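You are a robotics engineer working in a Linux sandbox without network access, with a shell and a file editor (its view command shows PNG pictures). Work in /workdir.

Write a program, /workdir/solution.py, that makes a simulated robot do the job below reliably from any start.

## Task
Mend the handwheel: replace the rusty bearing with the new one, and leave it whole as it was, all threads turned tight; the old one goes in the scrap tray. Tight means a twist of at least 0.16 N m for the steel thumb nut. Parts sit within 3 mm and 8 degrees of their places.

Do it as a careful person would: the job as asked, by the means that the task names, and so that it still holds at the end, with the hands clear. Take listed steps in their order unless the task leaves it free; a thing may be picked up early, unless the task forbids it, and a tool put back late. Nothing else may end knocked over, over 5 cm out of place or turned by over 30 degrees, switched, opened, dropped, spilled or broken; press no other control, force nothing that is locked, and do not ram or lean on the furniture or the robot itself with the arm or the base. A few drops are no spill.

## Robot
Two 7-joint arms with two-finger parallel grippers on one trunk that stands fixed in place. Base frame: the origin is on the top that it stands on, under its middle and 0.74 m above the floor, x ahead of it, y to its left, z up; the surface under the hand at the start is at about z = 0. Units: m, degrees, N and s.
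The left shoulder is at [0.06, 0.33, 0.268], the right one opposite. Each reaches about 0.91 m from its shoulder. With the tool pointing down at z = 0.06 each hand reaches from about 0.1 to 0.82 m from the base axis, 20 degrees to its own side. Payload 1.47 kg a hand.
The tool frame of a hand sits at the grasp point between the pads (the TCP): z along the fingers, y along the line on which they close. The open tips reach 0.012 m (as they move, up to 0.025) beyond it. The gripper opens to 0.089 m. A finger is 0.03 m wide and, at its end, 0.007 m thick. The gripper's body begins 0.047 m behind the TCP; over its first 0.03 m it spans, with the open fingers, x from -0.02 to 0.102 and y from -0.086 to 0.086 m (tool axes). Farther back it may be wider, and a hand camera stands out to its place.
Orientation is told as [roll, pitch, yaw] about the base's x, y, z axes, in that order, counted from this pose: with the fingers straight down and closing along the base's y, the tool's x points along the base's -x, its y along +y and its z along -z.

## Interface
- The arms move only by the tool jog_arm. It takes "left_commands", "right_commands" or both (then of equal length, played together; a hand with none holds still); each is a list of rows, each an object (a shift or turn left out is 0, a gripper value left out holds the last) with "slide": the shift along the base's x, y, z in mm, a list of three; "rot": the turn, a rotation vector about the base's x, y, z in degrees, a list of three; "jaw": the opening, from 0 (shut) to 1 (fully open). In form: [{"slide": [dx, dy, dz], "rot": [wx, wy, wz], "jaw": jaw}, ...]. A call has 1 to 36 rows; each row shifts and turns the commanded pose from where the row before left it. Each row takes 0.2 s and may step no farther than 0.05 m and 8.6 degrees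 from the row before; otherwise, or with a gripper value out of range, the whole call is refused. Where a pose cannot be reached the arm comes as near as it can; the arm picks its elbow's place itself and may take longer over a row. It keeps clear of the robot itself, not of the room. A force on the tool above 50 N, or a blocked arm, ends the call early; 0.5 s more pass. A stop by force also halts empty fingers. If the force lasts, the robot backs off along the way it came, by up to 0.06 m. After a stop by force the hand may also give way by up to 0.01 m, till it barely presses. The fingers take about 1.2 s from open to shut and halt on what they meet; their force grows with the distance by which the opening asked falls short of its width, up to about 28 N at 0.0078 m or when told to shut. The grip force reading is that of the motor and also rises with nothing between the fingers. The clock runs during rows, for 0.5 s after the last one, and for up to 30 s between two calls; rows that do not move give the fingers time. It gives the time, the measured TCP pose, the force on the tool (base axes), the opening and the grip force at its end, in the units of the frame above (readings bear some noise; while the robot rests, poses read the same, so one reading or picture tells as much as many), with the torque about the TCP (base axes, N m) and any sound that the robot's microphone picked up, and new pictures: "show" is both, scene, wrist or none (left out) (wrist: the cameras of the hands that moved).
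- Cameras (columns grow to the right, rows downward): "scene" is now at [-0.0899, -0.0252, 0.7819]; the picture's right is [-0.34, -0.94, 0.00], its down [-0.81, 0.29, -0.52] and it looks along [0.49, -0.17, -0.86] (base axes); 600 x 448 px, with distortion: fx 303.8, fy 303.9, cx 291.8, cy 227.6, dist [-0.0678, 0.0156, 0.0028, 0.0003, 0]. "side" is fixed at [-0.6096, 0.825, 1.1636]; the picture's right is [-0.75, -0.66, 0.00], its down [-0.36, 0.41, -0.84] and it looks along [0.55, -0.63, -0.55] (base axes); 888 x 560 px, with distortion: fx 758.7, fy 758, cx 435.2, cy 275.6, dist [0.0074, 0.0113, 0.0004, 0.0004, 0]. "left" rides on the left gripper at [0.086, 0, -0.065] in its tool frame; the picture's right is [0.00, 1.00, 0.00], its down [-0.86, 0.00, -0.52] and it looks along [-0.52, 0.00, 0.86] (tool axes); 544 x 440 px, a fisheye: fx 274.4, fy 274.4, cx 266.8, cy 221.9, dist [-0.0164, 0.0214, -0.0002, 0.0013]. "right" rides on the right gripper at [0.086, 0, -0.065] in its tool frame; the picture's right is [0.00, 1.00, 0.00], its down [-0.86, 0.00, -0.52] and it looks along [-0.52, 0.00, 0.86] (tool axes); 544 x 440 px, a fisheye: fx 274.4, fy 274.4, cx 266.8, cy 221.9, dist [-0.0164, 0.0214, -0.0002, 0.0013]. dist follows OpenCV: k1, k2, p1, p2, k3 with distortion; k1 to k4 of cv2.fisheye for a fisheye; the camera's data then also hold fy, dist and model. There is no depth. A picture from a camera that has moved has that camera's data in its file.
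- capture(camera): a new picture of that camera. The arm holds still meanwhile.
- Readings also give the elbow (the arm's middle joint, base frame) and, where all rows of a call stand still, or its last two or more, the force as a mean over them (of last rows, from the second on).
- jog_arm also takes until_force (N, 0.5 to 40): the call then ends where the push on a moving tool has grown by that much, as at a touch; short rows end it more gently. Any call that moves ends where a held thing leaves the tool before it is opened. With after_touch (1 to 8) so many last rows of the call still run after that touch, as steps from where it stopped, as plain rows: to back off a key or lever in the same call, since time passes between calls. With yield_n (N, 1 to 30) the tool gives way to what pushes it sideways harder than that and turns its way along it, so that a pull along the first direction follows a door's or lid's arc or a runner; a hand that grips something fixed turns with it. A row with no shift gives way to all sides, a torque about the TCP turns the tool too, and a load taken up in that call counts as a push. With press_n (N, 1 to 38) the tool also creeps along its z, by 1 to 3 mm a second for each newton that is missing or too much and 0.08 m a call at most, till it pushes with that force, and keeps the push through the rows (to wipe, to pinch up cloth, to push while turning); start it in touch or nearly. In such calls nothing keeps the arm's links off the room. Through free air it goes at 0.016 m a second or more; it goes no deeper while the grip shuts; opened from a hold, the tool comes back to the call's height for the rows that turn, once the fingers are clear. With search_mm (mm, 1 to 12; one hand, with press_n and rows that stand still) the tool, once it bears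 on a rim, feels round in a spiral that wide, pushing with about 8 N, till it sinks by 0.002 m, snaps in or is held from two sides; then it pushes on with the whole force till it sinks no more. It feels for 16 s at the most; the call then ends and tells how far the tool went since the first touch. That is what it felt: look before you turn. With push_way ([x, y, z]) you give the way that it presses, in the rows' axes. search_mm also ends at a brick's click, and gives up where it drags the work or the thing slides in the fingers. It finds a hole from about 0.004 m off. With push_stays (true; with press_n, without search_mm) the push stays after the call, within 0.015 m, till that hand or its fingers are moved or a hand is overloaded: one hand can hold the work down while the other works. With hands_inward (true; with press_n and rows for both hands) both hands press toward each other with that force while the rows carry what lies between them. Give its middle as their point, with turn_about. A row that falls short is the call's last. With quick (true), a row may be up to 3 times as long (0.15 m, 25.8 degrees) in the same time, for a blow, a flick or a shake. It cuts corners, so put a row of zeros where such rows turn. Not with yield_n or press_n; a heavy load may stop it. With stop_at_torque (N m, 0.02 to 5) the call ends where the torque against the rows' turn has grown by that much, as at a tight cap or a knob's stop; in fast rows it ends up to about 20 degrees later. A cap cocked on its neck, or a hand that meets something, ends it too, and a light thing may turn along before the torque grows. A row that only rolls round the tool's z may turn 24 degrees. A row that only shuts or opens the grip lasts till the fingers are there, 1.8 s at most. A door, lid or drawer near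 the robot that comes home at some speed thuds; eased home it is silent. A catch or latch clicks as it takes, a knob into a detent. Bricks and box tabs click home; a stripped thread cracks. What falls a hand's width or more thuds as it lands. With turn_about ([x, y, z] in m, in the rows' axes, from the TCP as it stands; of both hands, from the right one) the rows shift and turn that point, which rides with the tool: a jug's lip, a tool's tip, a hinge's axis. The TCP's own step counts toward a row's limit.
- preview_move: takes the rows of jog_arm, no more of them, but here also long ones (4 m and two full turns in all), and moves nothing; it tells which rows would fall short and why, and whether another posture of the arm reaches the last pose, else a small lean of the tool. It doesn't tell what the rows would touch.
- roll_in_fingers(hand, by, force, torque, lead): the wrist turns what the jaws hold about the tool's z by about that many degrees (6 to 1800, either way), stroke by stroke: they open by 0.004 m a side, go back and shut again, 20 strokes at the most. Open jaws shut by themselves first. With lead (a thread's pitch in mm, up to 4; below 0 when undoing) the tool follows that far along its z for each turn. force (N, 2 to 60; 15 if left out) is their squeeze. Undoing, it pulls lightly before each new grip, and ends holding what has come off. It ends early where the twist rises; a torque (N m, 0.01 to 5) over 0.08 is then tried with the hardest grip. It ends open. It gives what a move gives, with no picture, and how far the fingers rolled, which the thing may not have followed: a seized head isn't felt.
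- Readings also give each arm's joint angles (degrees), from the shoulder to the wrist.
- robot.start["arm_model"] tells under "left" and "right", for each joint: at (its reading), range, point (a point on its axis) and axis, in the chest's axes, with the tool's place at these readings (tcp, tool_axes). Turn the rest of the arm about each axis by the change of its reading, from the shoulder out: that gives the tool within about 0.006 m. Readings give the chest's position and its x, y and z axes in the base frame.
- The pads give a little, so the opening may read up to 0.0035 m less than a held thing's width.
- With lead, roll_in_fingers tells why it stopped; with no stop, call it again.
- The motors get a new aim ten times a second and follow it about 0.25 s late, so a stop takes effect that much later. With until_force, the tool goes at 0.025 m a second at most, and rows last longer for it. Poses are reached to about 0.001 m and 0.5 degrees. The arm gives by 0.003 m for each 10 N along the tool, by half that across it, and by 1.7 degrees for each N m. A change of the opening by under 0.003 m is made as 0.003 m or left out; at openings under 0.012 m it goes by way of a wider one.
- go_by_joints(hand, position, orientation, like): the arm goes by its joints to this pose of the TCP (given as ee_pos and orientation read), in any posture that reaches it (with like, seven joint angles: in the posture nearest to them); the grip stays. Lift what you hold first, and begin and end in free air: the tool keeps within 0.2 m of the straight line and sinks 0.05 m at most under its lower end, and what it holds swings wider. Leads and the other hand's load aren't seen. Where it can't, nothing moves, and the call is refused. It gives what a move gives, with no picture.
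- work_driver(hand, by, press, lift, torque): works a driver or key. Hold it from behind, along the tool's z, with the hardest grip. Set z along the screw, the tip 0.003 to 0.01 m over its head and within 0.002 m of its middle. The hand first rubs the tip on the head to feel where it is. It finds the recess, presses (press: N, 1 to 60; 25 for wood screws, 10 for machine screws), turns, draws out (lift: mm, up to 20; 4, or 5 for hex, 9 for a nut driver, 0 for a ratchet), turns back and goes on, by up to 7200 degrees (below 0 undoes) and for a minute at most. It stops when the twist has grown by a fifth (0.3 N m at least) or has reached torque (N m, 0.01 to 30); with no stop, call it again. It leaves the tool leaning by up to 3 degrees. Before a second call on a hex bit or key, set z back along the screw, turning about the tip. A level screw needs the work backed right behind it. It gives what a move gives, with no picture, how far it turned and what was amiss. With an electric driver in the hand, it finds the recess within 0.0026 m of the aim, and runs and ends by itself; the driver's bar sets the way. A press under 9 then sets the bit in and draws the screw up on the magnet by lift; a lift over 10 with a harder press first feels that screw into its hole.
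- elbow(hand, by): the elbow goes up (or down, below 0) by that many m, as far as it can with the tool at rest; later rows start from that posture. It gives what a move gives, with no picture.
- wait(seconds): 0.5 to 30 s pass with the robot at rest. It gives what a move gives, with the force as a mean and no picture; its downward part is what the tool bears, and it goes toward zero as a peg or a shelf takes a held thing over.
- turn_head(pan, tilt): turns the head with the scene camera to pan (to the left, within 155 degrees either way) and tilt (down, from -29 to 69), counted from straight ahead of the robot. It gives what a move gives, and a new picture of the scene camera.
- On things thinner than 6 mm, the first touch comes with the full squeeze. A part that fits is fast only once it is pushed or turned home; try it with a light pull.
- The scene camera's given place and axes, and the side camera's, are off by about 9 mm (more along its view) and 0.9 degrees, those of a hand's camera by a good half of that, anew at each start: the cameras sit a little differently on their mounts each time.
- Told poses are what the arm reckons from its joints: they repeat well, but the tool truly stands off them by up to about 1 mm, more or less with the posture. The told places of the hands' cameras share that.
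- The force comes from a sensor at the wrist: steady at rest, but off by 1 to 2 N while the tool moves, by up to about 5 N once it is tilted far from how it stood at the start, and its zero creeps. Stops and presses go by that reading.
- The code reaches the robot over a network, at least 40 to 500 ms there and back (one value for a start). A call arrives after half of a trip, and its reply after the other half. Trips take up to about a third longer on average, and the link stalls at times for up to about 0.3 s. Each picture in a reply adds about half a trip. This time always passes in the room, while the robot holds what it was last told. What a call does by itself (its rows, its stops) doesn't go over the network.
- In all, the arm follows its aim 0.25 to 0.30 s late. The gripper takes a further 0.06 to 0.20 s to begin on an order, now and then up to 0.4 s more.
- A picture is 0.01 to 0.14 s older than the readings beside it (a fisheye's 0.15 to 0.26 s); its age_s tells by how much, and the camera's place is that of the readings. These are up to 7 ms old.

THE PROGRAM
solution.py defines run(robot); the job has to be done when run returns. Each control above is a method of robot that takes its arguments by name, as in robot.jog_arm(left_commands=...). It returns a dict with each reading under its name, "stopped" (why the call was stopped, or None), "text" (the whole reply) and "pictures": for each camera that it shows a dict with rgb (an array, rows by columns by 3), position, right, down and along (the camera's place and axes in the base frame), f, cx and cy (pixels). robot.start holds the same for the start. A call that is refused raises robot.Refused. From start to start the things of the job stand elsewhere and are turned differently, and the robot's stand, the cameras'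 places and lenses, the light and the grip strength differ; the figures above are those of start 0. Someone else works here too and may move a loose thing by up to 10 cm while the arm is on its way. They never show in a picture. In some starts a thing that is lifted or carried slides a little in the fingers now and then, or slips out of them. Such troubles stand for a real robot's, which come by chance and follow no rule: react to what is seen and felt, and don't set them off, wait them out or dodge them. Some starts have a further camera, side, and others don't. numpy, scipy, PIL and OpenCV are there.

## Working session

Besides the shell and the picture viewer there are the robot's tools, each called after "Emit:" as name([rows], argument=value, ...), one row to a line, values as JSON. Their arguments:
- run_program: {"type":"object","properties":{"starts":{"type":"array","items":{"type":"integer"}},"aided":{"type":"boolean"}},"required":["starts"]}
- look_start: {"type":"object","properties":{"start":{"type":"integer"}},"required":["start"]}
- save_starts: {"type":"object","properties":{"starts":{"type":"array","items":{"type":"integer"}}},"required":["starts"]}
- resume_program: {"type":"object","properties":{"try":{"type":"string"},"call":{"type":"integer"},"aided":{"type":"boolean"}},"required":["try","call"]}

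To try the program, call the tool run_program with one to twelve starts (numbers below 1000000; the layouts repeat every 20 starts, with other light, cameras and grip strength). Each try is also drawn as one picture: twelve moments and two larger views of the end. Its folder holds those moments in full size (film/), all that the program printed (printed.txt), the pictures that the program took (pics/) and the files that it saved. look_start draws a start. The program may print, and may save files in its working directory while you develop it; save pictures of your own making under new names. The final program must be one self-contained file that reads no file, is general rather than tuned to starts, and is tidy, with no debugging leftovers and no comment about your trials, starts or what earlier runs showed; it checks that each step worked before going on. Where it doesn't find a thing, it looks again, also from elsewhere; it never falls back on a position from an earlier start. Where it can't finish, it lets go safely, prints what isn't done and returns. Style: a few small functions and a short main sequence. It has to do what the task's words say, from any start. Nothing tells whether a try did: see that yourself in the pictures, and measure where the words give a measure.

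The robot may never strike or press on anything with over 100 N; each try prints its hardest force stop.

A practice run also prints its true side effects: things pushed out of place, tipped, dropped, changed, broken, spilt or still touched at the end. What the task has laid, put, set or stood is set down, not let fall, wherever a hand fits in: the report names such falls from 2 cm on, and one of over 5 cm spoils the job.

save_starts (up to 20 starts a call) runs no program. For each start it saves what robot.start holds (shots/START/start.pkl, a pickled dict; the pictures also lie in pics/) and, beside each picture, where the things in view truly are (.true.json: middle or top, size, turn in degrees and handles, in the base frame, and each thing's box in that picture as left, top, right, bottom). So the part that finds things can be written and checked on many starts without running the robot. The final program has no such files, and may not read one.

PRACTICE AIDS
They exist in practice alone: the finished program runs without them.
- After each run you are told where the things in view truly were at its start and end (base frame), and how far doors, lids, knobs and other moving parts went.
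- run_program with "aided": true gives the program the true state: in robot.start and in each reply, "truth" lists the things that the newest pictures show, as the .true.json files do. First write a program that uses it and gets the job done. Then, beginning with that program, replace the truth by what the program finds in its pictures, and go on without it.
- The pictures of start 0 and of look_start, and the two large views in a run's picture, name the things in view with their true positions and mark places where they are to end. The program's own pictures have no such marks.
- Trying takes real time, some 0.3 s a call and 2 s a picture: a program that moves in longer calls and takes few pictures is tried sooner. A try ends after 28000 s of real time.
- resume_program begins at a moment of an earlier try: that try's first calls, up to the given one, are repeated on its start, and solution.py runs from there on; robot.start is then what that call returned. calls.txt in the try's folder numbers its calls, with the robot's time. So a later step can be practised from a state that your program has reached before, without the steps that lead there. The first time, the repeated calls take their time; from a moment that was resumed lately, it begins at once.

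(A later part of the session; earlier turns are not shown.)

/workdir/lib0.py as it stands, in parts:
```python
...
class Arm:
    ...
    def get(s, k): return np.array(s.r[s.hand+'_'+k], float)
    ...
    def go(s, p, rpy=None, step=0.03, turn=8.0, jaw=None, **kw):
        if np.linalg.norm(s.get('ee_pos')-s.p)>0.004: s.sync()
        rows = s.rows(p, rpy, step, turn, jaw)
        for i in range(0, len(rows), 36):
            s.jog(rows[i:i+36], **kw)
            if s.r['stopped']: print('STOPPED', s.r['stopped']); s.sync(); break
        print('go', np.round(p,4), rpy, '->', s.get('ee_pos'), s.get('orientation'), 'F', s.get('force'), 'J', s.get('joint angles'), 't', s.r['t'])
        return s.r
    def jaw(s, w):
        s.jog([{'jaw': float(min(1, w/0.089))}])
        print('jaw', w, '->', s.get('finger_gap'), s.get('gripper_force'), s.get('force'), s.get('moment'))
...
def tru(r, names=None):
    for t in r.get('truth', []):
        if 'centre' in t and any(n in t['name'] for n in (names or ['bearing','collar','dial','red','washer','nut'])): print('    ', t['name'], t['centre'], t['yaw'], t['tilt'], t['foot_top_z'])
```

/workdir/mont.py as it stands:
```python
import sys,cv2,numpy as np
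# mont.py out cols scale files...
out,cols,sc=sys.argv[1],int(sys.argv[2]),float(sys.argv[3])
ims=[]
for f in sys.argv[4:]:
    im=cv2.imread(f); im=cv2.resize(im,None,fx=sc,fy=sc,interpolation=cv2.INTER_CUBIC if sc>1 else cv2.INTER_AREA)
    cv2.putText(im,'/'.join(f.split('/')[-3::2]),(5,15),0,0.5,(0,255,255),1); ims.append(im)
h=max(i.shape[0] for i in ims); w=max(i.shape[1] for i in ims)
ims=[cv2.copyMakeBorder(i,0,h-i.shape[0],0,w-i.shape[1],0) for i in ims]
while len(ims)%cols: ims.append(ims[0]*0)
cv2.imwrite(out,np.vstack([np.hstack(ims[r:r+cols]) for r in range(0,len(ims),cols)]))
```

Emit:
run_program(starts=[16], aided=true)

```text
start 16: the program crashed; ended at 198 s after 13 calls; force stops 0; side effects: hw nut is still touched; picture: runs/004_start16/film.png
truly, at the start (base frame, m): new bearing middle [0.228, -0.106, 0.007], turned 142.0 degrees; graduated dial middle [0.282, 0.07, 0.086], turned -90.0 degrees; red handwheel middle [0.282, 0.07, 0.13], turned -90.0 degrees; brass washer middle [0.282, 0.07, 0.125], turned -90.0 degrees; steel thumb nut middle [0.282, 0.07, 0.136], turned -90.0 degrees; scrap tray top [0.452, -0.12, 0.004], turned 90.0 degrees; handwheel leaflet middle [0.595, 0.181, 0.133], turned -82.0 degrees; scrap tray middle [0.452, -0.12, 0.012], turned -90.0 degrees
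truly, at the end (base frame, m): new bearing middle [0.228, -0.106, 0.007], turned 142.0 degrees; graduated dial middle [0.282, 0.07, 0.086], turned -90.0 degrees; red handwheel middle [0.282, 0.07, 0.13], turned -90.0 degrees; brass washer middle [0.282, 0.07, 0.125], turned -90.0 degrees; steel thumb nut middle [0.282, 0.07, 0.149], turned 45.0 degrees; scrap tray top [0.452, -0.12, 0.004], turned 90.0 degrees; scrap tray middle [0.452, -0.12, 0.012], turned -90.0 degrees; handwheel leaflet middle [0.595, 0.181, 0.133], turned -82.0 degrees; short spacer middle [0.332, 0.445, 0.012], turned -90.0 degrees
 [0.282 0.07  0.22 ] [0, 0, 0] -> [0.2817 0.0696 0.2199] [0.1 0.  0.1] F [ 0.   0.2 -0.3] J [  56.1  -24.5   -5.8  141.9   -2.8   62.5 -127.9] t 3.8
jaw 0.05 -> 0.0499 0.0 [ 0.1  0.2 -0.4] [-0.03  0.01  0.01]
go [0.282 0.07  0.159] [0, 0, 0] -> [0.2821 0.0701 0.1583] [0.1 0.  0. ] F [ 0.1  0.1 -0.1] J [  55.9  -19.6   -6.3  148.7   -2.8   50.9 -128.2] t 7.6
jaw 0.0 -> 0.032 27.9 [-0.4 -0.3 -0.1] [0.03 0.03 0.01]
t: 73.7 | left_ee_pos: [0.2818, 0.0704, 0.1622] | left_orientation: [-0.1, 0.1, -49.1] | left_force: [0.3, -0.1, -0.2] | left_mean force: [0.3, -0.14, -0.21] | left_moment: [0.02, 0.04, 0.0] | left_finger_gap: 0.0483 | left_gripper_force: 0.0 | left_joint angles: [1.3, -28.7, 46.3, 147.3, 24.8, 56.0, 160.3] | hardest press of base, trunk or arm so far: 72 N | stops so far: 1 | fingers rolled: -851.0 | strokes: 6
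     steel thumb nut [0.282, 0.07, 0.139] 26.0 0 [0.131, 0.148]
t: 137.2 | left_ee_pos: [0.2817, 0.0702, 0.1651] | left_orientation: [-0.2, -0.5, -29.4] | left_force: [-0.2, 0.4, -0.5] | left_mean force: [-0.18, 0.39, -0.4] | left_moment: [-0.05, -0.03, 0.01] | left_finger_gap: 0.0474 | left_gripper_force: 0.1 | left_joint angles: [-4.5, -33.1, 51.3, 147.1, 30.1, 58.3, 175.7] | hardest press of base, trunk or arm so far: 72 N | stops so far: 1 | fingers rolled: -740.0 | strokes: 5
     steel thumb nut [0.282, 0.07, 0.142] 46.0 0 [0.133, 0.15]
t: 198.1 | left_ee_pos: [0.2816, 0.0702, 0.1726] | left_orientation: [0.6, -0.7, -29.6] | left_force: [-0.3, 0.6, -1.2] | left_moment: [-0.09, -0.03, 0.01] | left_finger_gap: 0.0307 | left_gripper_force: 27.9 | left_joint angles: [-10.0, -38.4, 55.5, 145.8, 34.4, 62.5, 172.0] | hardest press of base, trunk or arm so far: 72 N | stops so far: 1 | fingers rolled: -720.0 | strokes: 5 | stopped: it has come off its thread and is still held
     steel thumb nut [0.282, 0.07, 0.149] 45.0 1 [0.14, 0.158]
Traceback (most recent call last):
  File "solution.py", line 57, in run
    L.sync()
    ~~~~~~^^
  File "solution.py", line 12, in sync
    s.p = s.get('ee_pos'); s.R = ori(s.get('orientation'))
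          ~~~~~^^^^^^^^^^
  File "solution.py", line 10, in get
    def get(s, k): return np.array(s.r[s.hand+'_'+k], float)
                                   ~~~^^^^^^^^^^^^^^
KeyError: 'left_ee_pos'
```

```bash
cd /workdir; d=$(ls -d runs/* | tail -1); cut -c1-700 $d/printed.txt; cat $d/calls.txt | tail -5; python3 mont.py v/b.png 3 1.1 $(ls $d/pics/*left.png | tail -5)
```

```text
STOPPED stopped in row 4 (right hand): the arm was blocked (forearm on something outside); the commanded pose is now the measured one
go [ 0.36 -0.33  0.4 ] [0, 0, 0] -> [ 0.35   -0.2676  0.3712] [-0.5  0.6  0.8] F [-0.2 -0.5  0. ] J [  38.   -35.8  -16.9  123.3  -10.    92.  -156.9] t 2.0
go [0.282 0.07  0.22 ] [0, 0, 0] -> [0.2817 0.0696 0.2199] [0.1 0.  0.1] F [ 0.   0.2 -0.3] J [  56.1  -24.5   -5.8  141.9   -2.8   62.5 -127.9] t 3.8
jaw 0.05 -> 0.0499 0.0 [ 0.1  0.2 -0.4] [-0.03  0.01  0.01]
go [0.282 0.07  0.159] [0, 0, 0] -> [0.2821 0.0701 0.1583] [0.1 0.  0. ] F [ 0.1  0.1 -0.1] J [  55.9  -19.6   -6.3  148.7   -2.8   50.9 -128.2] t 7.6
jaw 0.0 -> 0.032 27.9 [-0.4 -0.3 -0.1] [0.03 0.03 0.01]
t: 73.7 | left_ee_pos: [0.2818, 0.0704, 0.1622] | left_orientation: [-0.1, 0.1, -49.1] | left_force: [0.3, -0.1, -0.2] | left_mean force: [0.3, -0.14, -0.21] | left_moment: [0.02, 0.04, 0.0] | left_finger_gap: 0.0483 | left_gripper_force: 0.0 | left_joint angles: [1.3, -28.7, 46.3, 147.3, 24.8, 56.0, 160.3] | hardest press of base, trunk or arm so far: 72 N | stops so far: 1 | fingers rolled: -851.0 | strokes: 6
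     steel thumb nut [0.282, 0.07, 0.139] 26.0 0 [0.131, 0.148]
t: 137.2 | left_ee_pos: [0.2817, 0.0702, 0.1651] | left_orientation: [-0.2, -0.5, -29.4] | left_force: [-0.2, 0.4, -0.5] | left_mean force: [-0.18, 0.39, -0.4] | left_moment: [-0.05, -0.03, 0.01] | left_finger_gap: 0.0474 | left_gripper_force: 0.1 | left_joint angles: [-4.5, -33.1, 51.3, 147.1, 30.1, 58.3, 175.7] | hardest press of base, trunk or arm so far: 72 N | stops so far: 1 | fingers rolled: -740.0 | strokes: 5
     steel thumb nut [0.282, 0.07, 0.142] 46.0 0 [0.133, 0.15]
t: 198.1 | left_ee_pos: [0.2816, 0.0702, 0.1726] | left_orientation: [0.6, -0.7, -29.6] | left_force: [-0.3, 0.6, -1.2] | left_moment: [-0.09, -0.03, 0.01] | left_finger_gap: 0.0307 | left_gripper_force: 27.9 | left_joint angles: [-10.0, -38.4, 55.5, 145.8, 34.4, 62.5, 172.0] | hardest press of base, trunk or arm so far: 72 N | stops so far: 1 | fingers rolled: -720.0 | strokes: 5 | stopped: it has come off its thread and is still held
     steel thumb nut [0.282, 0.07, 0.149] 45.0 1 [0.14, 0.158]
Traceback (most recent call last):
  File "solution.py", line 57, in run
    L.sync()
    ~~~~~~^^
  File "solution.py", line 12, in sync
    s.p = s.get('ee_pos'); s.R = ori(s.get('orientation'))
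          ~~~~~^^^^^^^^^^
  File "solution.py", line 10, in get
    def get(s, k): return np.array(s.r[s.hand+'_'+k], float)
                                   ~~~^^^^^^^^^^^^^^
KeyError: 'left_ee_pos'
9 73.7 s capture
10 137.2 s roll_in_fingers
11 137.2 s capture
12 198.1 s roll_in_fingers
13 198.2 s capture
```

View /workdir/v/b.png

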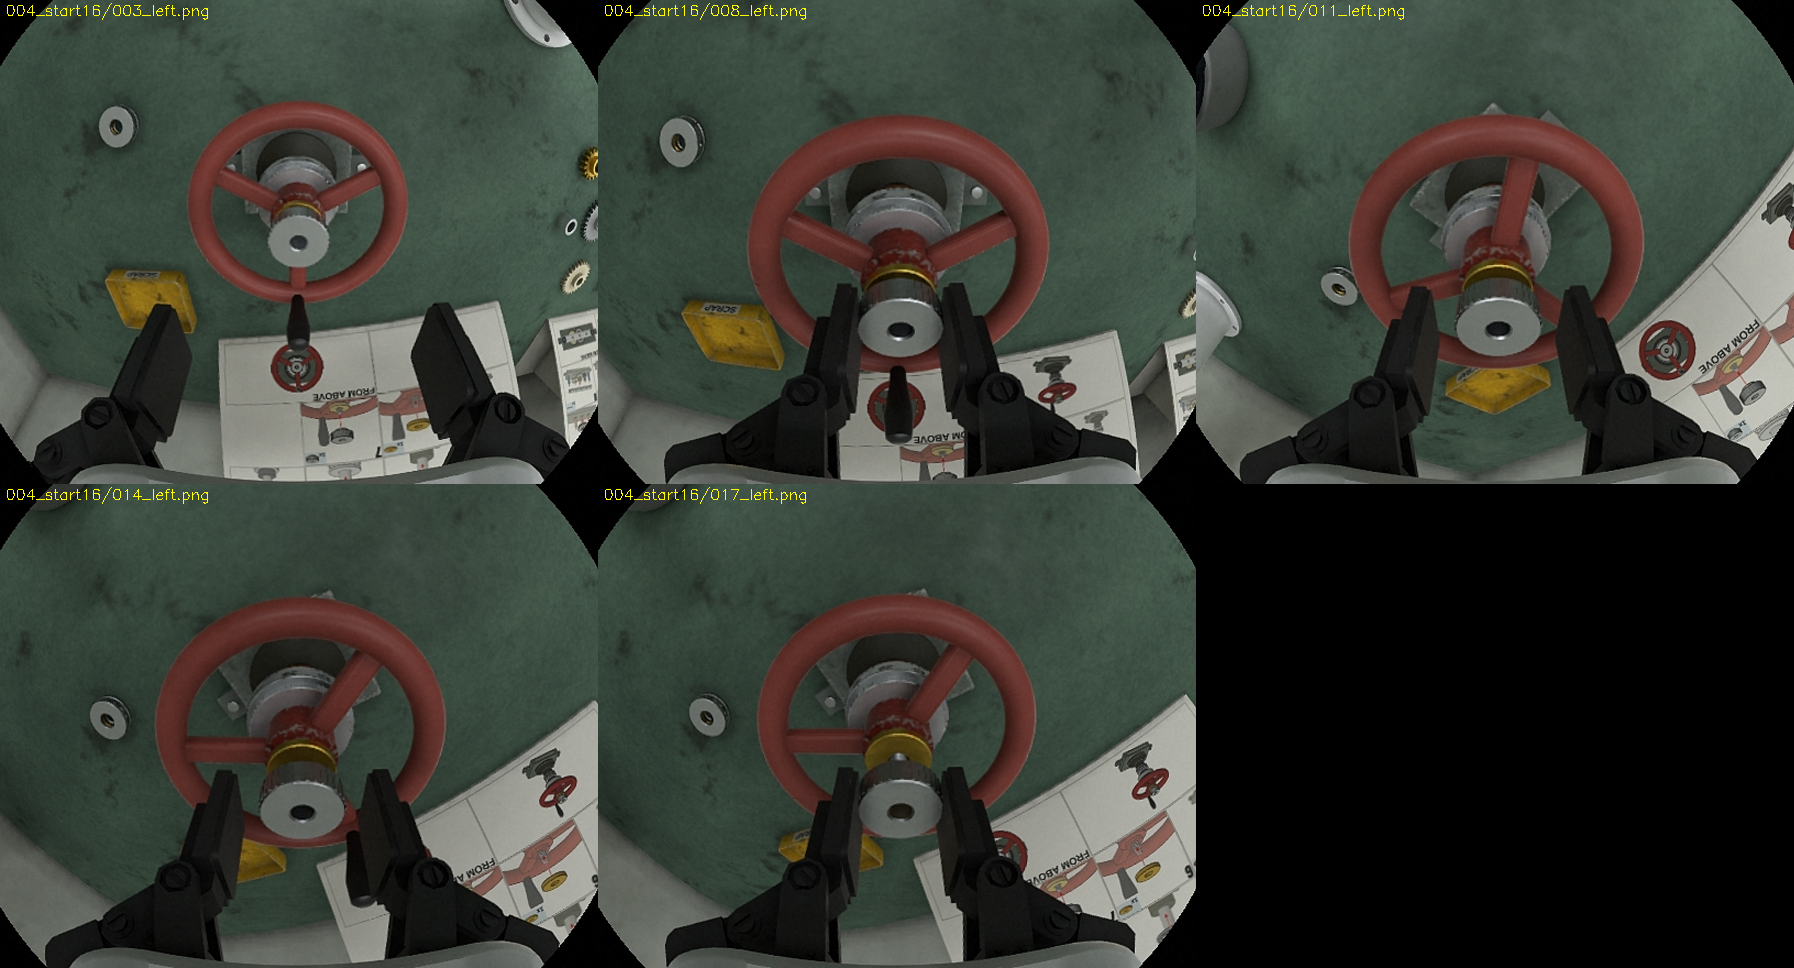

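```bash
cd /workdir; cat > cam.py <<'EOF'
import numpy as np, cv2, json
def load(path):
    p=json.load(open(path.replace('.png','.json'))); p={k:(np.array(v) if isinstance(v,list) else v) for k,v in p.items()}
    p['rgb']=cv2.imread(path)[:,:,::-1].copy(); return p
def KR(p):
    return np.array([[p['f'],0,p['cx']],[0,p['fy'],p['cy']],[0,0,1.]]), np.array([p['right'],p['down'],p['along']])
def proj(p,X):
    K,R=KR(p); Xc=(np.asarray(X,float).reshape(-1,3)-p['position'])@R.T
    if p['model']=='fisheye':
        r=np.hypot(Xc[:,0],Xc[:,1])+1e-12; th=np.arctan2(r,Xc[:,2]); k=p['dist']
        td=th*(1+k[0]*th**2+k[1]*th**4+k[2]*th**6+k[3]*th**8)
        return np.c_[p['cx']+p['f']*td*Xc[:,0]/r,p['cy']+p['fy']*td*Xc[:,1]/r]
    return cv2.projectPoints(Xc,np.zeros(3),np.zeros(3),K,np.array(p['dist'],float))[0].reshape(-1,2)
def rays(p,uv):
    K,R=KR(p); uv=np.asarray(uv,float).reshape(-1,1,2)
    f=cv2.fisheye.undistortPoints if p['model']=='fisheye' else cv2.undistortPoints
    n=f(uv,K,np.array(p['dist'],float)).reshape(-1,2)
    return np.c_[n,np.ones(len(n))]@R
def back(p,uv,z):
    d=rays(p,uv); return p['position']+d*((z-p['position'][2])/d[:,2])[:,None]
def ortho(p,x0,x1,y0,y1,z,res):
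    xs=np.arange(x1,x0,-res); ys=np.arange(y1,y0,-res)
    X,Y=np.meshgrid(xs,ys,indexing='ij')
    uv=proj(p,np.c_[X.ravel(),Y.ravel(),np.full(X.size,z)]).reshape(*X.shape,2).astype(np.float32)
    return cv2.remap(p['rgb'],uv[...,0],uv[...,1],cv2.INTER_CUBIC)
EOF
python3 -c "
from cam import *; from kin import *
np.set_printoptions(precision=3,suppress=True,linewidth=200)
ims=[]
for i in (0,16,12,3):
    p=load(f'shots/{i}/pics/000_scene.png')
    im=ortho(p,-0.3,0.8,-0.8,0.8,0,0.002)
    for x in np.arange(-0.3,0.8,0.1): cv2.line(im,(0,int((0.8-x)/0.002)),(800,int((0.8-x)/0.002)),(255,255,0) if abs(x)<.01 else (90,90,0),1)
    for x in np.arange(-0.8,0.8,0.1): cv2.line(im,(int((0.8-x)/0.002),0),(int((0.8-x)/0.002),800),(255,255,0) if abs(x)<.01 else (90,90,0),1)
    ims.append(im[:,:,::-1])
cv2.imwrite('v/a.png',np.vstack([np.hstack(ims[:2]),np.hstack(ims[2:])]))
s=pickle.load(open('shots/16/start.pkl','rb'))
print(fk(s['arm_model']['right'],[38.,-35.8,-16.9,123.3,-10.,92.,-156.9])[2])
"
```

```text
[[ 0.06  -0.33   0.268]
 [ 0.06  -0.33   0.268]
 [-0.075 -0.436  0.506]
 [-0.034 -0.422  0.535]
 [ 0.283 -0.296  0.619]
 [ 0.283 -0.296  0.619]
 [ 0.352 -0.266  0.521]]
```

View /workdir/v/a.png

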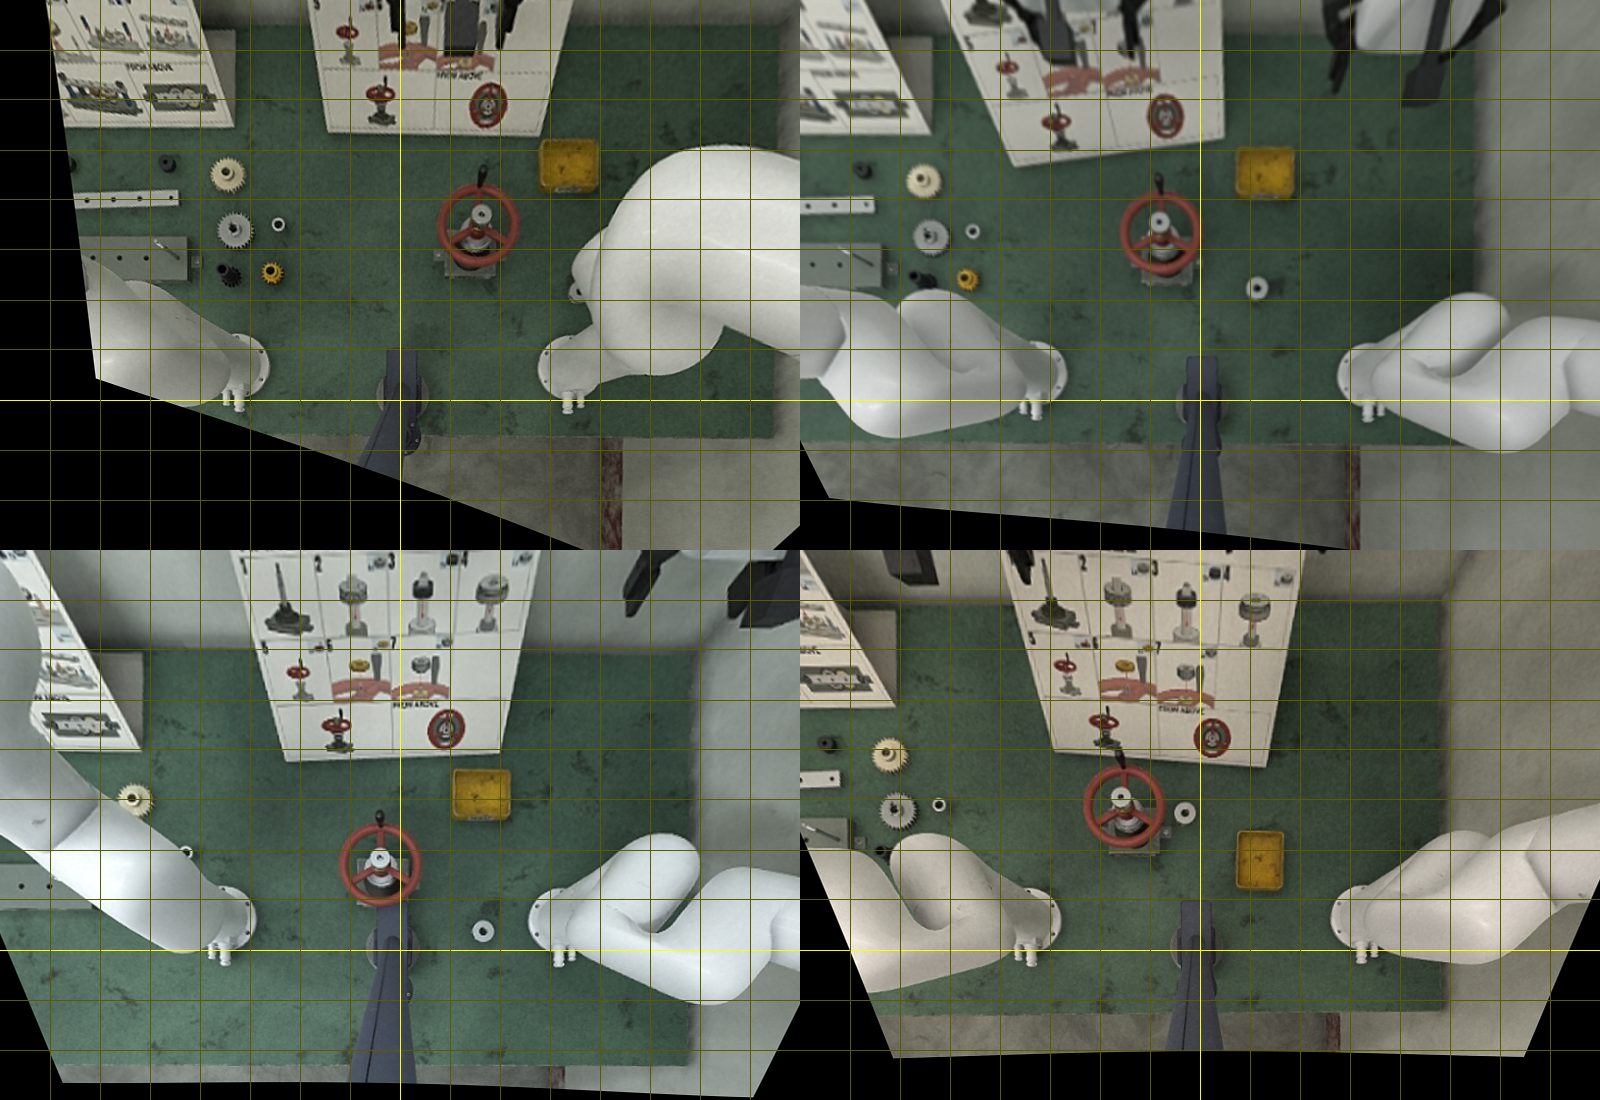

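```bash
cd /workdir; cat >> lib0.py <<'EOF'
def tip(w): return float(np.interp(w,[0,.015,.03,.042,.058,.07,.089],[.0243,.025,.0247,.0237,.0213,.0184,.012]))
def touch(L, z, f=3, step=0.002):
    L.go([L.p[0],L.p[1],z], step=step, until_force=f)
def look(L, names=None):
    r=L.robot.capture(camera=L.hand); tru(r, names)
def rest(L):
    L.r=L.robot.wait(seconds=0.6); print('   rest', L.get('ee_pos'), L.get('mean force'), L.get('moment'), L.get('finger_gap'))
EOF
cat > body.py <<'EOF'
S=np.array([0.282,0.07,0])
def at(x,y,z): return S+[x,y,z]
def run(robot):
    L = Arm(robot, 'left')
    L.go(L.p+[0,0,0.03], step=0.01); rest(L)
    L.go(at(0,0,0.21),[0,0,0]); look(L,['nut'])
    L.go(at(0.1,0.10,0.21),[0,0,60]); L.go(at(0.1,0.10,0.05)); touch(L,0.02); look(L,['nut']); L.jaw(0.05); L.go(at(0.1,0.10,0.21)); 
    L.go(at(0,0,0.19),[0,0,60]); look(L,['nut'])
    # washer
    L.jaw(0.045); L.go(at(0,0,0.1232+tip(.03)),step=0.01); look(L,['washer']); L.jaw(0); look(L,['washer'])
    L.go(at(0,0,0.21),step=0.005); look(L,['washer']); rest(L)
    L.go(at(0.1,0.17,0.21)); L.go(at(0.1,0.17,0.04)); touch(L,0.015); look(L,['washer']); L.jaw(0.05); L.go(at(0.1,0.17,0.21)); 
    L.go(at(0,0,0.18),[0,0,60]); look(L,['washer'])
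    L.go(at(0.05,0.0,0.19),[0,0,0]); look(L,['washer'])
    L.go(at(0.0,0.0,0.18),[0,0,90]); 
    L.go(at(0.0,-0.005,0.165),[0,-30,90]); look(L,['washer'])
    L.go(at(0.0,0.0,0.19),[0,0,90]); 
EOF
cat lib0.py body.py > solution.py
```

```text
(no output)
```

Emit:
resume_program(try="004_start16", call=12, aided=true)

```text
start 16: the program ran to its end; ended at 231 s after 34 calls; force stops 1, the hardest at 50 N; side effects: none; picture: runs/005_start16/film.png
truly, at the start (base frame, m): new bearing middle [0.228, -0.106, 0.007], turned 142.0 degrees; graduated dial middle [0.282, 0.07, 0.086], turned -90.0 degrees; red handwheel middle [0.282, 0.07, 0.13], turned -90.0 degrees; brass washer middle [0.282, 0.07, 0.125], turned -90.0 degrees; steel thumb nut middle [0.282, 0.07, 0.136], turned -90.0 degrees; scrap tray top [0.452, -0.12, 0.004], turned 90.0 degrees; handwheel leaflet middle [0.595, 0.181, 0.133], turned -82.0 degrees; scrap tray middle [0.452, -0.12, 0.012], turned -90.0 degrees
truly, at the end (base frame, m): new bearing middle [0.228, -0.106, 0.007], turned 142.0 degrees; graduated dial middle [0.282, 0.07, 0.086], turned -90.0 degrees; red handwheel middle [0.282, 0.07, 0.13], turned -92.0 degrees; brass washer middle [0.281, 0.07, 0.125], turned -92.0 degrees; steel thumb nut middle [0.369, 0.186, 0.009], turned -153.0 degrees; scrap tray top [0.452, -0.12, 0.004], turned 90.0 degrees; handwheel leaflet middle [0.595, 0.181, 0.133], turned -82.0 degrees; short spacer middle [0.332, 0.445, 0.012], turned -90.0 degrees; brass gear middle [0.242, 0.46, 0.012], turned -90.0 degrees; scrap tray middle [0.452, -0.12, 0.012], turned -90.0 degrees; steel gear middle [0.327, 0.535, 0.012], turned -90.0 degrees; black gear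 middle [0.237, 0.545, 0.021], turned -90.0 degrees; cream gear middle [0.437, 0.55, 0.009], turned -90.0 degrees
5 -> 0.0451 0.0 [-0.3  0.2 -0.2] [-0.03 -0.04  0.01]
go [0.282  0.07   0.1479] None -> [0.3562 0.1437 0.2042] [-0.5 -0.5 11.1] F [-0.2  0.2 -0.2] J [-52.1 -68.6  61.9 137.8  55.8  90.9 175.4] t 211.4
     brass washer [0.281, 0.07, 0.125] -92.0 0 [0.122, 0.127]
jaw 0 -> 0.0 16.0 [-0.1  0.2 -0.2] [-0.02 -0.01  0.01]
     brass washer [0.281, 0.07, 0.125] -92.0 0 [0.122, 0.127]
go [0.282 0.07  0.21 ] None -> [0.3562 0.1437 0.2042] [-0.5 -0.5 11.1] F [-0.3  0.2 -0.1] J [-52.1 -68.6  61.9 137.8  55.8  90.9 175.4] t 214.1
     brass washer [0.281, 0.07, 0.125] -92.0 0 [0.122, 0.127]
   rest [0.3562 0.1437 0.2042] [-0.23  0.21 -0.21] [-0.02 -0.02  0.01] 0.0
go [0.382 0.24  0.21 ] None -> [0.382  0.2399 0.2098] [-0.6 -0.5 11.1] F [ 0.  -0.3 -0.1] J [-60.2 -60.6  58.3 140.8  48.8  84.5 163.5] t 216.8
go [0.382 0.24  0.04 ] None -> [0.3819 0.24   0.04  ] [-0.4 -0.4 11.1] F [-0.2 -0.1 -0.4] J [-68.2 -58.7  89.6 150.6  73.7  63.1 156. ] t 218.6
STOPPED stopped in row 10 (left hand): the force on the tool changed by as much as was asked; the commanded pose now lies on the row's line, as far along as the tool got
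go [0.382 0.24  0.015] None -> [0.3821 0.2401 0.0248] [-0.5 -0.5 11.1] F [-0.5  0.3  0.1] J [-70.  -58.6  93.3 150.5  76.7  61.2 154.8] t 221.2
     brass washer [0.281, 0.07, 0.125] -92.0 0 [0.122, 0.127]
jaw 0.05 -> 0.0499 0.0 [-0.4  0.3 -0.3] [-0.03 -0.05  0.  ]
go [0.382 0.24  0.21 ] None -> [0.3817 0.2407 0.2104] [-0.6 -0.6 11.1] F [-0.6  0.3 -0.4] J [-60.2 -60.7  58.1 140.9  48.8  84.4 163.4] t 224.9
go [0.282 0.07  0.18 ] [0, 0, 60] -> [0.3529 0.1905 0.2015] [-0.3 -0.3 25.1] F [-0.2  0.2 -0.1] J [ -88.4 -114.7   45.1  137.7   73.8  137.6  162.3] t 227.2
     brass washer [0.281, 0.07, 0.125] -92.0 0 [0.122, 0.127]
go [0.332 0.07  0.19 ] [0, 0, 0] -> [0.3529 0.1904 0.2014] [-0.3 -0.2 25.1] F [-0.3  0.1  0. ] J [ -88.4 -114.6   45.1  137.7   73.8  137.6  162.3] t 228.1
     brass washer [0.281, 0.07, 0.125] -92.0 0 [0.122, 0.127]
go [0.282 0.07  0.18 ] [0, 0, 90] -> [0.3529 0.1904 0.2014] [-0.3 -0.2 25.1] F [-0.4  0.2  0. ] J [ -88.4 -114.6   45.1  137.7   73.8  137.6  162.3] t 229.0
go [0.282 0.065 0.165] [0, -30, 90] -> [0.3529 0.1904 0.2014] [-0.3 -0.2 25.1] F [-0.4  0.1 -0.1] J [ -88.4 -114.6   45.1  137.7   73.8  137.6  162.3] t 229.8
     brass washer [0.281, 0.07, 0.125] -92.0 0 [0.122, 0.127]
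go [0.282 0.07  0.19 ] [0, 0, 90] -> [0.3529 0.1904 0.2014] [-0.3 -0.2 25.1] F [-0.4  0.2 -0.1] J [ -88.4 -114.6   45.1  137.7   73.8  137.6  162.3] t 230.7
```

```bash
cd /workdir; d=$(ls -d runs/* | tail -1); echo $d; cut -c1-200 $d/printed.txt; cat $d/calls.txt | tail -2; python3 mont.py v/b.png 3 1.1 $(ls $d/pics/*left.png | tail -9)
```

```text
runs/005_start16
go [0.2818 0.0702 0.2028] None -> [0.2813 0.0705 0.2032] [  0.6  -0.7 -29.5] F [-0.2 -0.2 -1.1] J [-13.4 -44.   54.5 142.2  36.2  70.5 169. ] t 199.3
   rest [0.2813 0.0703 0.203 ] [-0.23 -0.05 -1.35] [ 0.02 -0.02  0.  ] 0.0307
go [0.282 0.07  0.21 ] [0, 0, 0] -> [0.2821 0.0697 0.2083] [ 0.3 -0.1 -5.4] F [-0.6  0.2 -1.5] J [-35.2 -70.7  60.7 137.8  55.3  93.6 175.4] t 201.9
     steel thumb nut [0.282, 0.07, 0.185] 70.0 1 [0.176, 0.194]
go [0.382 0.17  0.21 ] [0, 0, 60] -> [0.282  0.07   0.2084] [ 0.3 -0.1 -5.4] F [-0.7  0.2 -1.6] J [-35.1 -70.7  60.7 137.8  55.2  93.5 175.3] t 202.9
STOPPED stopped in row 6 (left hand): the force on the tool passed its limit at 50 N (the readings are from after the stop); the commanded pose is now the measured one
go [0.382 0.17  0.05 ] None -> [0.3361 0.1172 0.1418] [-1.1 -0.4 -5.8] F [-1.9  0.7  3.3] J [-45.  -66.9  70.7 143.9  62.4  82.  163.1] t 204.6
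STOPPED stopped in row 2 (left hand): the force on the tool changed by as much as was asked; the commanded pose now lies on the row's line, as far along as the tool got
go [0.3361 0.1172 0.02  ] None -> [0.3362 0.1171 0.142 ] [-0.8 -0.4 -5.8] F [-1.6  0.5  1.4] J [-45.  -66.9  70.8 143.8  62.2  81.9 163.3] t 205.6
     steel thumb nut [0.335, 0.117, 0.125] 69.0 4 [0.115, 0.135]
jaw 0.05 -> 0.0499 0.1 [-0.4  0.2  0.2] [-0.02 -0.09  0.02]
go [0.382 0.17  0.21 ] None -> [0.3817 0.1699 0.21  ] [-0.8 -0.4 -5.8] F [-0.4  0.3 -0.4] J [-55.2 -60.   62.3 136.2  51.2  85.2 156.8] t 208.3
go [0.282 0.07  0.19 ] [0, 0, 60] -> [0.3563 0.1432 0.2048] [-0.5 -0.6 11.1] F [-0.2  0.  -0.1] J [-52.1 -68.6  61.9 137.7  55.8  90.9 175.5] t 209.5
     steel thumb nut [0.369, 0.186, 0.009] -153.0 0 [0.0, 0.017]
jaw 0.045 -> 0.0451 0.0 [-0.3  0.2 -0.2] [-0.03 -0.04  0.01]
go [0.282  0.07   0.1479] None -> [0.3562 0.1437 0.2042] [-0.5 -0.5 11.1] F [-0.2  0.2 -0.2] J [-52.1 -68.6  61.9 137.8  55.8  90.9 175.4] t 211.4
     brass washer [0.281, 0.07, 0.125] -92.0 0 [0.122, 0.127]
jaw 0 -> 0.0 16.0 [-0.1  0.2 -0.2] [-0.02 -0.01  0.01]
     brass washer [0.281, 0.07, 0.125] -92.0 0 [0.122, 0.127]
go [0.282 0.07  0.21 ] None -> [0.3562 0.1437 0.2042] [-0.5 -0.5 11.1] F [-0.3  0.2 -0.1] J [-52.1 -68.6  61.9 137.8  55.8  90.9 175.4] t 214.1
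     brass washer [0.281, 0.07, 0.125] -92.0 0 [0.122, 0.127]
   rest [0.3562 0.1437 0.2042] [-0.23  0.21 -0.21] [-0.02 -0.02  0.01] 0.0
go [0.382 0.24  0.21 ] None -> [0.382  0.2399 0.2098] [-0.6 -0.5 11.1] F [ 0.  -0.3 -0.1] J [-60.2 -60.6  58.3 140.8  48.8  84.5 163.5] t 216.8
go [0.382 0.24  0.04 ] None -> [0.3819 0.24   0.04  ] [-0.4 -0.4 11.1] F [-0.2 -0.1 -0.4] J [-68.2 -58.7  89.6 150.6  73.7  63.1 156. ] t 218.6
STOPPED stopped in row 10 (left hand): the force on the tool changed by as much as was asked; the commanded pose now lies on the row's line, as far along as the tool got
go [0.382 0.24  0.015] None -> [0.3821 0.2401 0.0248] [-0.5 -0.5 11.1] F [-0.5  0.3  0.1] J [-70.  -58.6  93.3 150.5  76.7  61.2 154.8] t 221.2
     brass washer [0.281, 0.07, 0.125] -92.0 0 [0.122, 0.127]
jaw 0.05 -> 0.0499 0.0 [-0.4  0.3 -0.3] [-0.03 -0.05  0.  ]
go [0.382 0.24  0.21 ] None -> [0.3817 0.2407 0.2104] [-0.6 -0.6 11.1] F [-0.6  0.3 -0.4] J [-60.2 -60.7  58.1 140.9  48.8  84.4 163.4] t 224.9
go [0.282 0.07  0.18 ] [0, 0, 60] -> [0.3529 0.1905 0.2015] [-0.3 -0.3 25.1] F [-0.2  0.2 -0.1] J [ -88.4 -114.7   45.1  137.7   73.8  137.6  162.3] t 227.2
     brass washer [0.281, 0.07, 0.125] -92.0 0 [0.122, 0.127]
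go [0.332 0.07  0.19 ] [0, 0, 0] -> [0.3529 0.1904 0.2014] [-0.3 -0.2 25.1] F [-0.3  0.1  0. ] J [ -88.4 -114.6   45.1  137.7   73.8  137.6  162.3] t 228.1
     brass washer [0.281, 0.07, 0.125] -92.0 0 [0.122, 0.127]
go [0.282 0.07  0.18 ] [0, 0, 90] -> [0.3529 0.1904 0.2014] [-0.3 -0.2 25.1] F [-0.4  0.2  0. ] J [ -88.4 -114.6   45.1  137.7   73.8  137.6  162.3] t 229.0
go [0.282 0.065 0.165] [0, -30, 90] -> [0.3529 0.1904 0.2014] [-0.3 -0.2 25.1] F [-0.4  0.1 -0.1] J [ -88.4 -114.6   45.1  137.7   73.8  137.6  162.3] t 229.8
     brass washer [0.281, 0.07, 0.125] -92.0 0 [0.122, 0.127]
go [0.282 0.07  0.19 ] [0, 0, 90] -> [0.3529 0.1904 0.2014] [-0.3 -0.2 25.1] F [-0.4  0.2 -0.1] J [ -88.4 -114.6   45.1  137.7   73.8  137.6  162.3] t 230.7
45 229.8 s capture
46 230.7 s jog_arm
```

View /workdir/v/b.png

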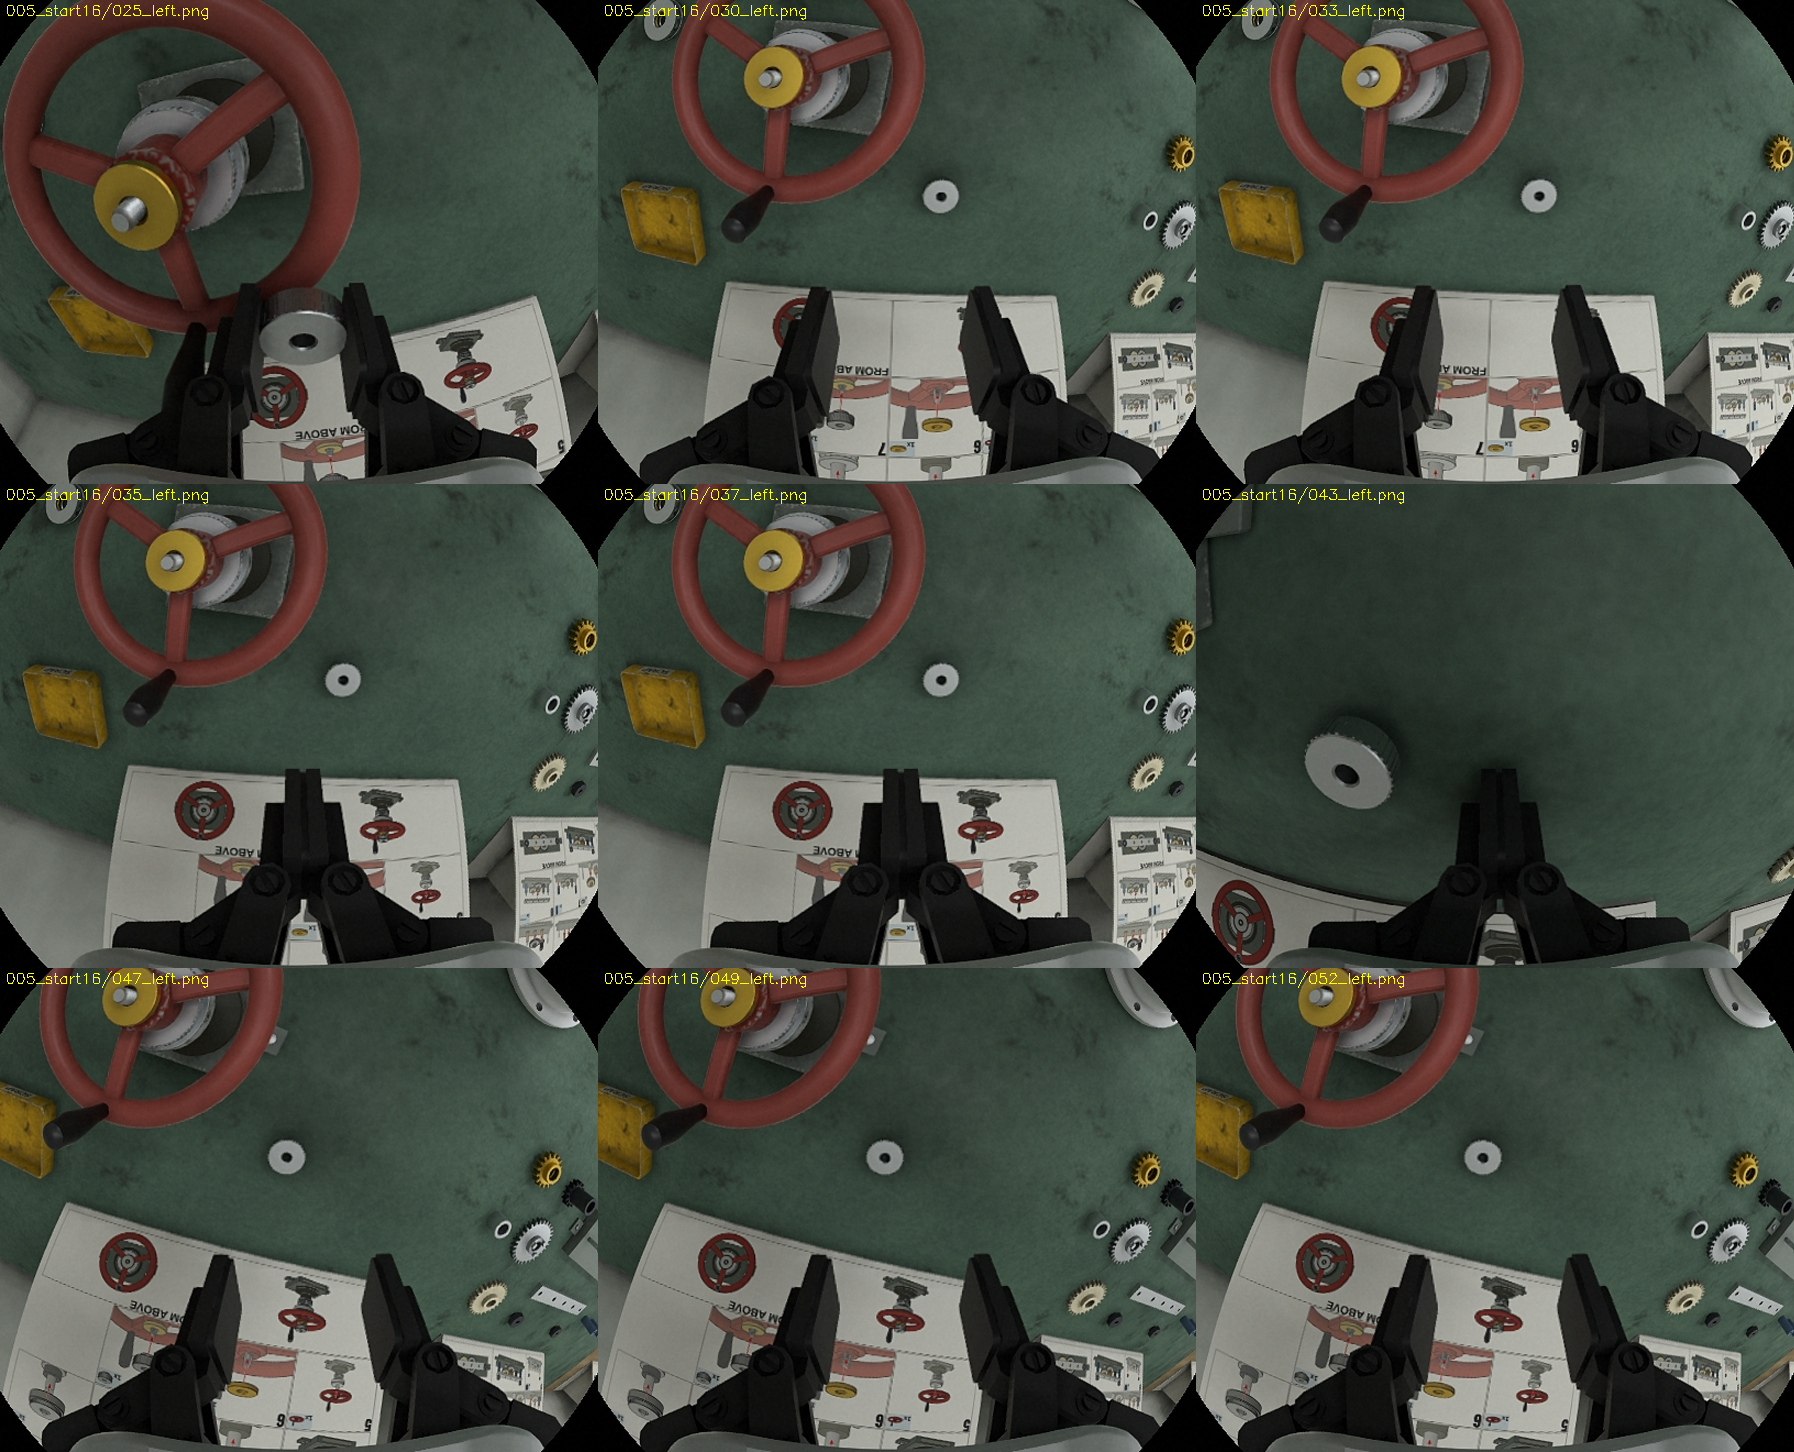

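```bash
cd /workdir; cat > lib1.py <<'EOF'
import numpy as np, cv2, pickle
from scipy.spatial.transform import Rotation as Rot
np.set_printoptions(precision=4, suppress=True, linewidth=200)
R0 = np.diag([-1.0, 1.0, -1.0])
def ori(rpy): return Rot.from_euler('xyz', rpy, degrees=True)
def fk(m, q, chest=np.array([0,0,0.268])):
    R=np.eye(3); t=np.zeros(3)
    for p,a,q0,qi in zip(m['point'],m['axis'],m['at'],q):
        p=np.array(p); a=np.array(a); a=a/np.linalg.norm(a)
        Ri=Rot.from_rotvec(a*np.radians(qi-q0)).as_matrix()
        t=R@(p-Ri@p)+t; R=R@Ri
    return R@np.array(m['tcp'])+t+chest, R@np.array(m['tool_axes']).T
class Arm:
    def __init__(s, robot, hand):
        s.robot, s.hand = robot, hand
        s.r = robot.start; s.sync()
    def get(s, k): return np.array(s.r[s.hand+'_'+k], float)
    def sync(s):
        s.p = s.get('ee_pos'); s.rpy = s.get('orientation'); q=s.get('joint angles')
        g = q[6]+180-q[0]-q[2]
        s.rpy[2] += 360*np.round((g-s.rpy[2])/360)
    def jog(s, rows, **kw):
        s.r = s.robot.jog_arm(**{s.hand+'_commands': rows}, **kw)
        return s.r
    def rows(s, p=None, yaw=None, tilt=None, step=0.03, turn=8.0):
        p = s.p if p is None else np.array(p, float)
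        rpy = np.array([*(tilt if tilt is not None else (0,0)), s.rpy[2] if yaw is None else yaw], float)
        d = p - s.p; w = rpy - s.rpy
        n = int(max(1, np.ceil(np.linalg.norm(d)/step), np.ceil(np.linalg.norm(w)/turn)))
        out=[]
        for i in range(n):
            a,b=ori(s.rpy+w*i/n),ori(s.rpy+w*(i+1)/n)
            out.append({'slide': list(map(float, d*1000/n)), 'rot': list(map(float, (b*a.inv()).as_rotvec(degrees=True)))})
        s.p, s.rpy = p, rpy
        return out
    def show(s, what):
        print(what, s.p, s.rpy, '->', s.get('ee_pos'), s.get('orientation'), 'F', s.get('force'), 'M', s.get('moment'), 'gap', s.get('finger_gap'), 'J', s.get('joint angles'), 't', s.r['t'], (s.r['stopped'] or '')[:90])
    def go(s, p=None, yaw=None, tilt=None, step=0.03, turn=8.0, **kw):
        rows = s.rows(p, yaw, tilt, step, turn)
        for i in range(0, len(rows), 36):
            s.jog(rows[i:i+36], **kw)
            if s.r['stopped']: break
        s.show('go')
        if s.r['stopped']:
            s.sync()
            if not kw: raise RuntimeError(s.r['text'])
        elif np.linalg.norm(s.get('ee_pos')-s.p)>0.006 and not kw: raise RuntimeError(s.r['text'])
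        return s.r
    def jaw(s, w):
        s.jog([{'jaw': float(min(1, w/0.089))}]); s.show('jaw %.3f'%w)
    def look(s, names=None):
        r=s.robot.capture(camera=s.hand); tru(r, names); return r['pictures'][s.hand]
    def rest(s):
        s.r=s.robot.wait(seconds=0.6); print('   rest', s.get('ee_pos'), s.get('mean force'), s.get('moment'), s.get('finger_gap'))
    def touch(s, z, f=3, step=0.002): s.go([s.p[0],s.p[1],z], step=step, until_force=f)
def txt(r):
    return ' | '.join(l for l in r['text'].split('\n') if not l.startswith(('right_','chest','head','left_elbow','truth')))[:900]
def tru(r, names=None):
    for t in r.get('truth', []):
        if 'centre' in t and any(n in t['name'] for n in (names or ['bearing','collar','dial','red','washer','nut'])): print('    ', t['name'], t['centre'], t['yaw'], t['tilt'], t['foot_top_z'])
def tip(w): return float(np.interp(w,[0,.015,.03,.042,.058,.07,.089],[.0243,.025,.0247,.0237,.0213,.0184,.012]))
def park(robot):
    q=np.array(robot.start['right_joint angles']); 
    q2=np.array([q[0], -10, q[2], 55, 0, 70, q[6]])
    p,R=fk(robot.start['arm_model']['right'],q2)
    rpy=Rot.from_matrix(R@R0).as_euler('xyz',degrees=True)
    r=robot.go_by_joints(hand='right',position=p.tolist(),orientation=rpy.tolist(),like=q2.tolist())
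    print('park',p,rpy,r['right_ee_pos'],r['right_joint angles'],r['stopped'],r['t'])
EOF
cat > body.py <<'EOF'
S=np.array([0.282,0.07,0])
def at(x,y,z): return S+[x,y,z]
def run(robot):
    L = Arm(robot, 'left'); park(robot)
    robot.capture(camera='scene')
    L.go(at(0,0,0.22), 40); L.look(['nut'])
    L.jaw(0.044)
    z=0.159
    L.go(at(0,0,z), step=0.01)
    for i in range(14):
        L.jaw(0.0)
        rows=[{'slide':[0,0,1.2]}]+[{'rot':[0,0,22]}]*10+[{},{}]
        L.jog(rows); L.p[2]+=0.0012; L.rpy[2]+=220; L.show('stroke'); print(L.get('mean force'))
        if L.get('force')[2]>-1.8:
            L.go(L.p+[0,0,0.002]); 
            if L.get('force')[2]>-2: break
            L.go(L.p-[0,0,0.002])
        rows=[{'slide':[0,0,-1.2+0.76]},{'jaw':0.044/0.089}]+[{'rot':[0,0,-22]}]*10
        L.jog(rows); L.p[2]+=-0.0012+0.00076; L.rpy[2]-=220; L.show('back')
    L.look(['nut'])
    L.go(at(0,0,0.21),step=0.01); L.look(['nut'])
    L.go(at(0.06,0.14,0.21),180); L.go(at(0.06,0.14,0.05)); L.touch(0.02); L.look(['nut']); L.jaw(0.05); L.go(at(0.06,0.14,0.21)); 
    L.go(at(0,0,0.19),180); L.look(['nut'])
    L.jaw(0.045); L.go(at(0,0,0.1232+tip(.03)),step=0.01); L.look(['washer']); L.jaw(0); L.look(['washer'])
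    L.go(at(0,0,0.21),step=0.005); L.look(['washer']); L.rest()
    L.go(at(0.06,0.21,0.21)); L.go(at(0.06,0.21,0.04)); L.touch(0.015); L.look(['washer']); L.jaw(0.05); L.go(at(0.06,0.21,0.21)); L.jaw(0.089)
    L.go(at(0,0,0.18),180); L.look(['washer'])
    L.go(at(-0.06,0.0,0.18),180); L.look(['washer'])
    L.go(at(0.0,0.0,0.18),90); L.look()
    L.go(at(0.0,-0.005,0.175),90,(0,-35)); L.look(['washer'])
    L.go(at(0.0,0.0,0.19),90); 
EOF
cat lib1.py body.py > solution.py
```

```text
(no output)
```

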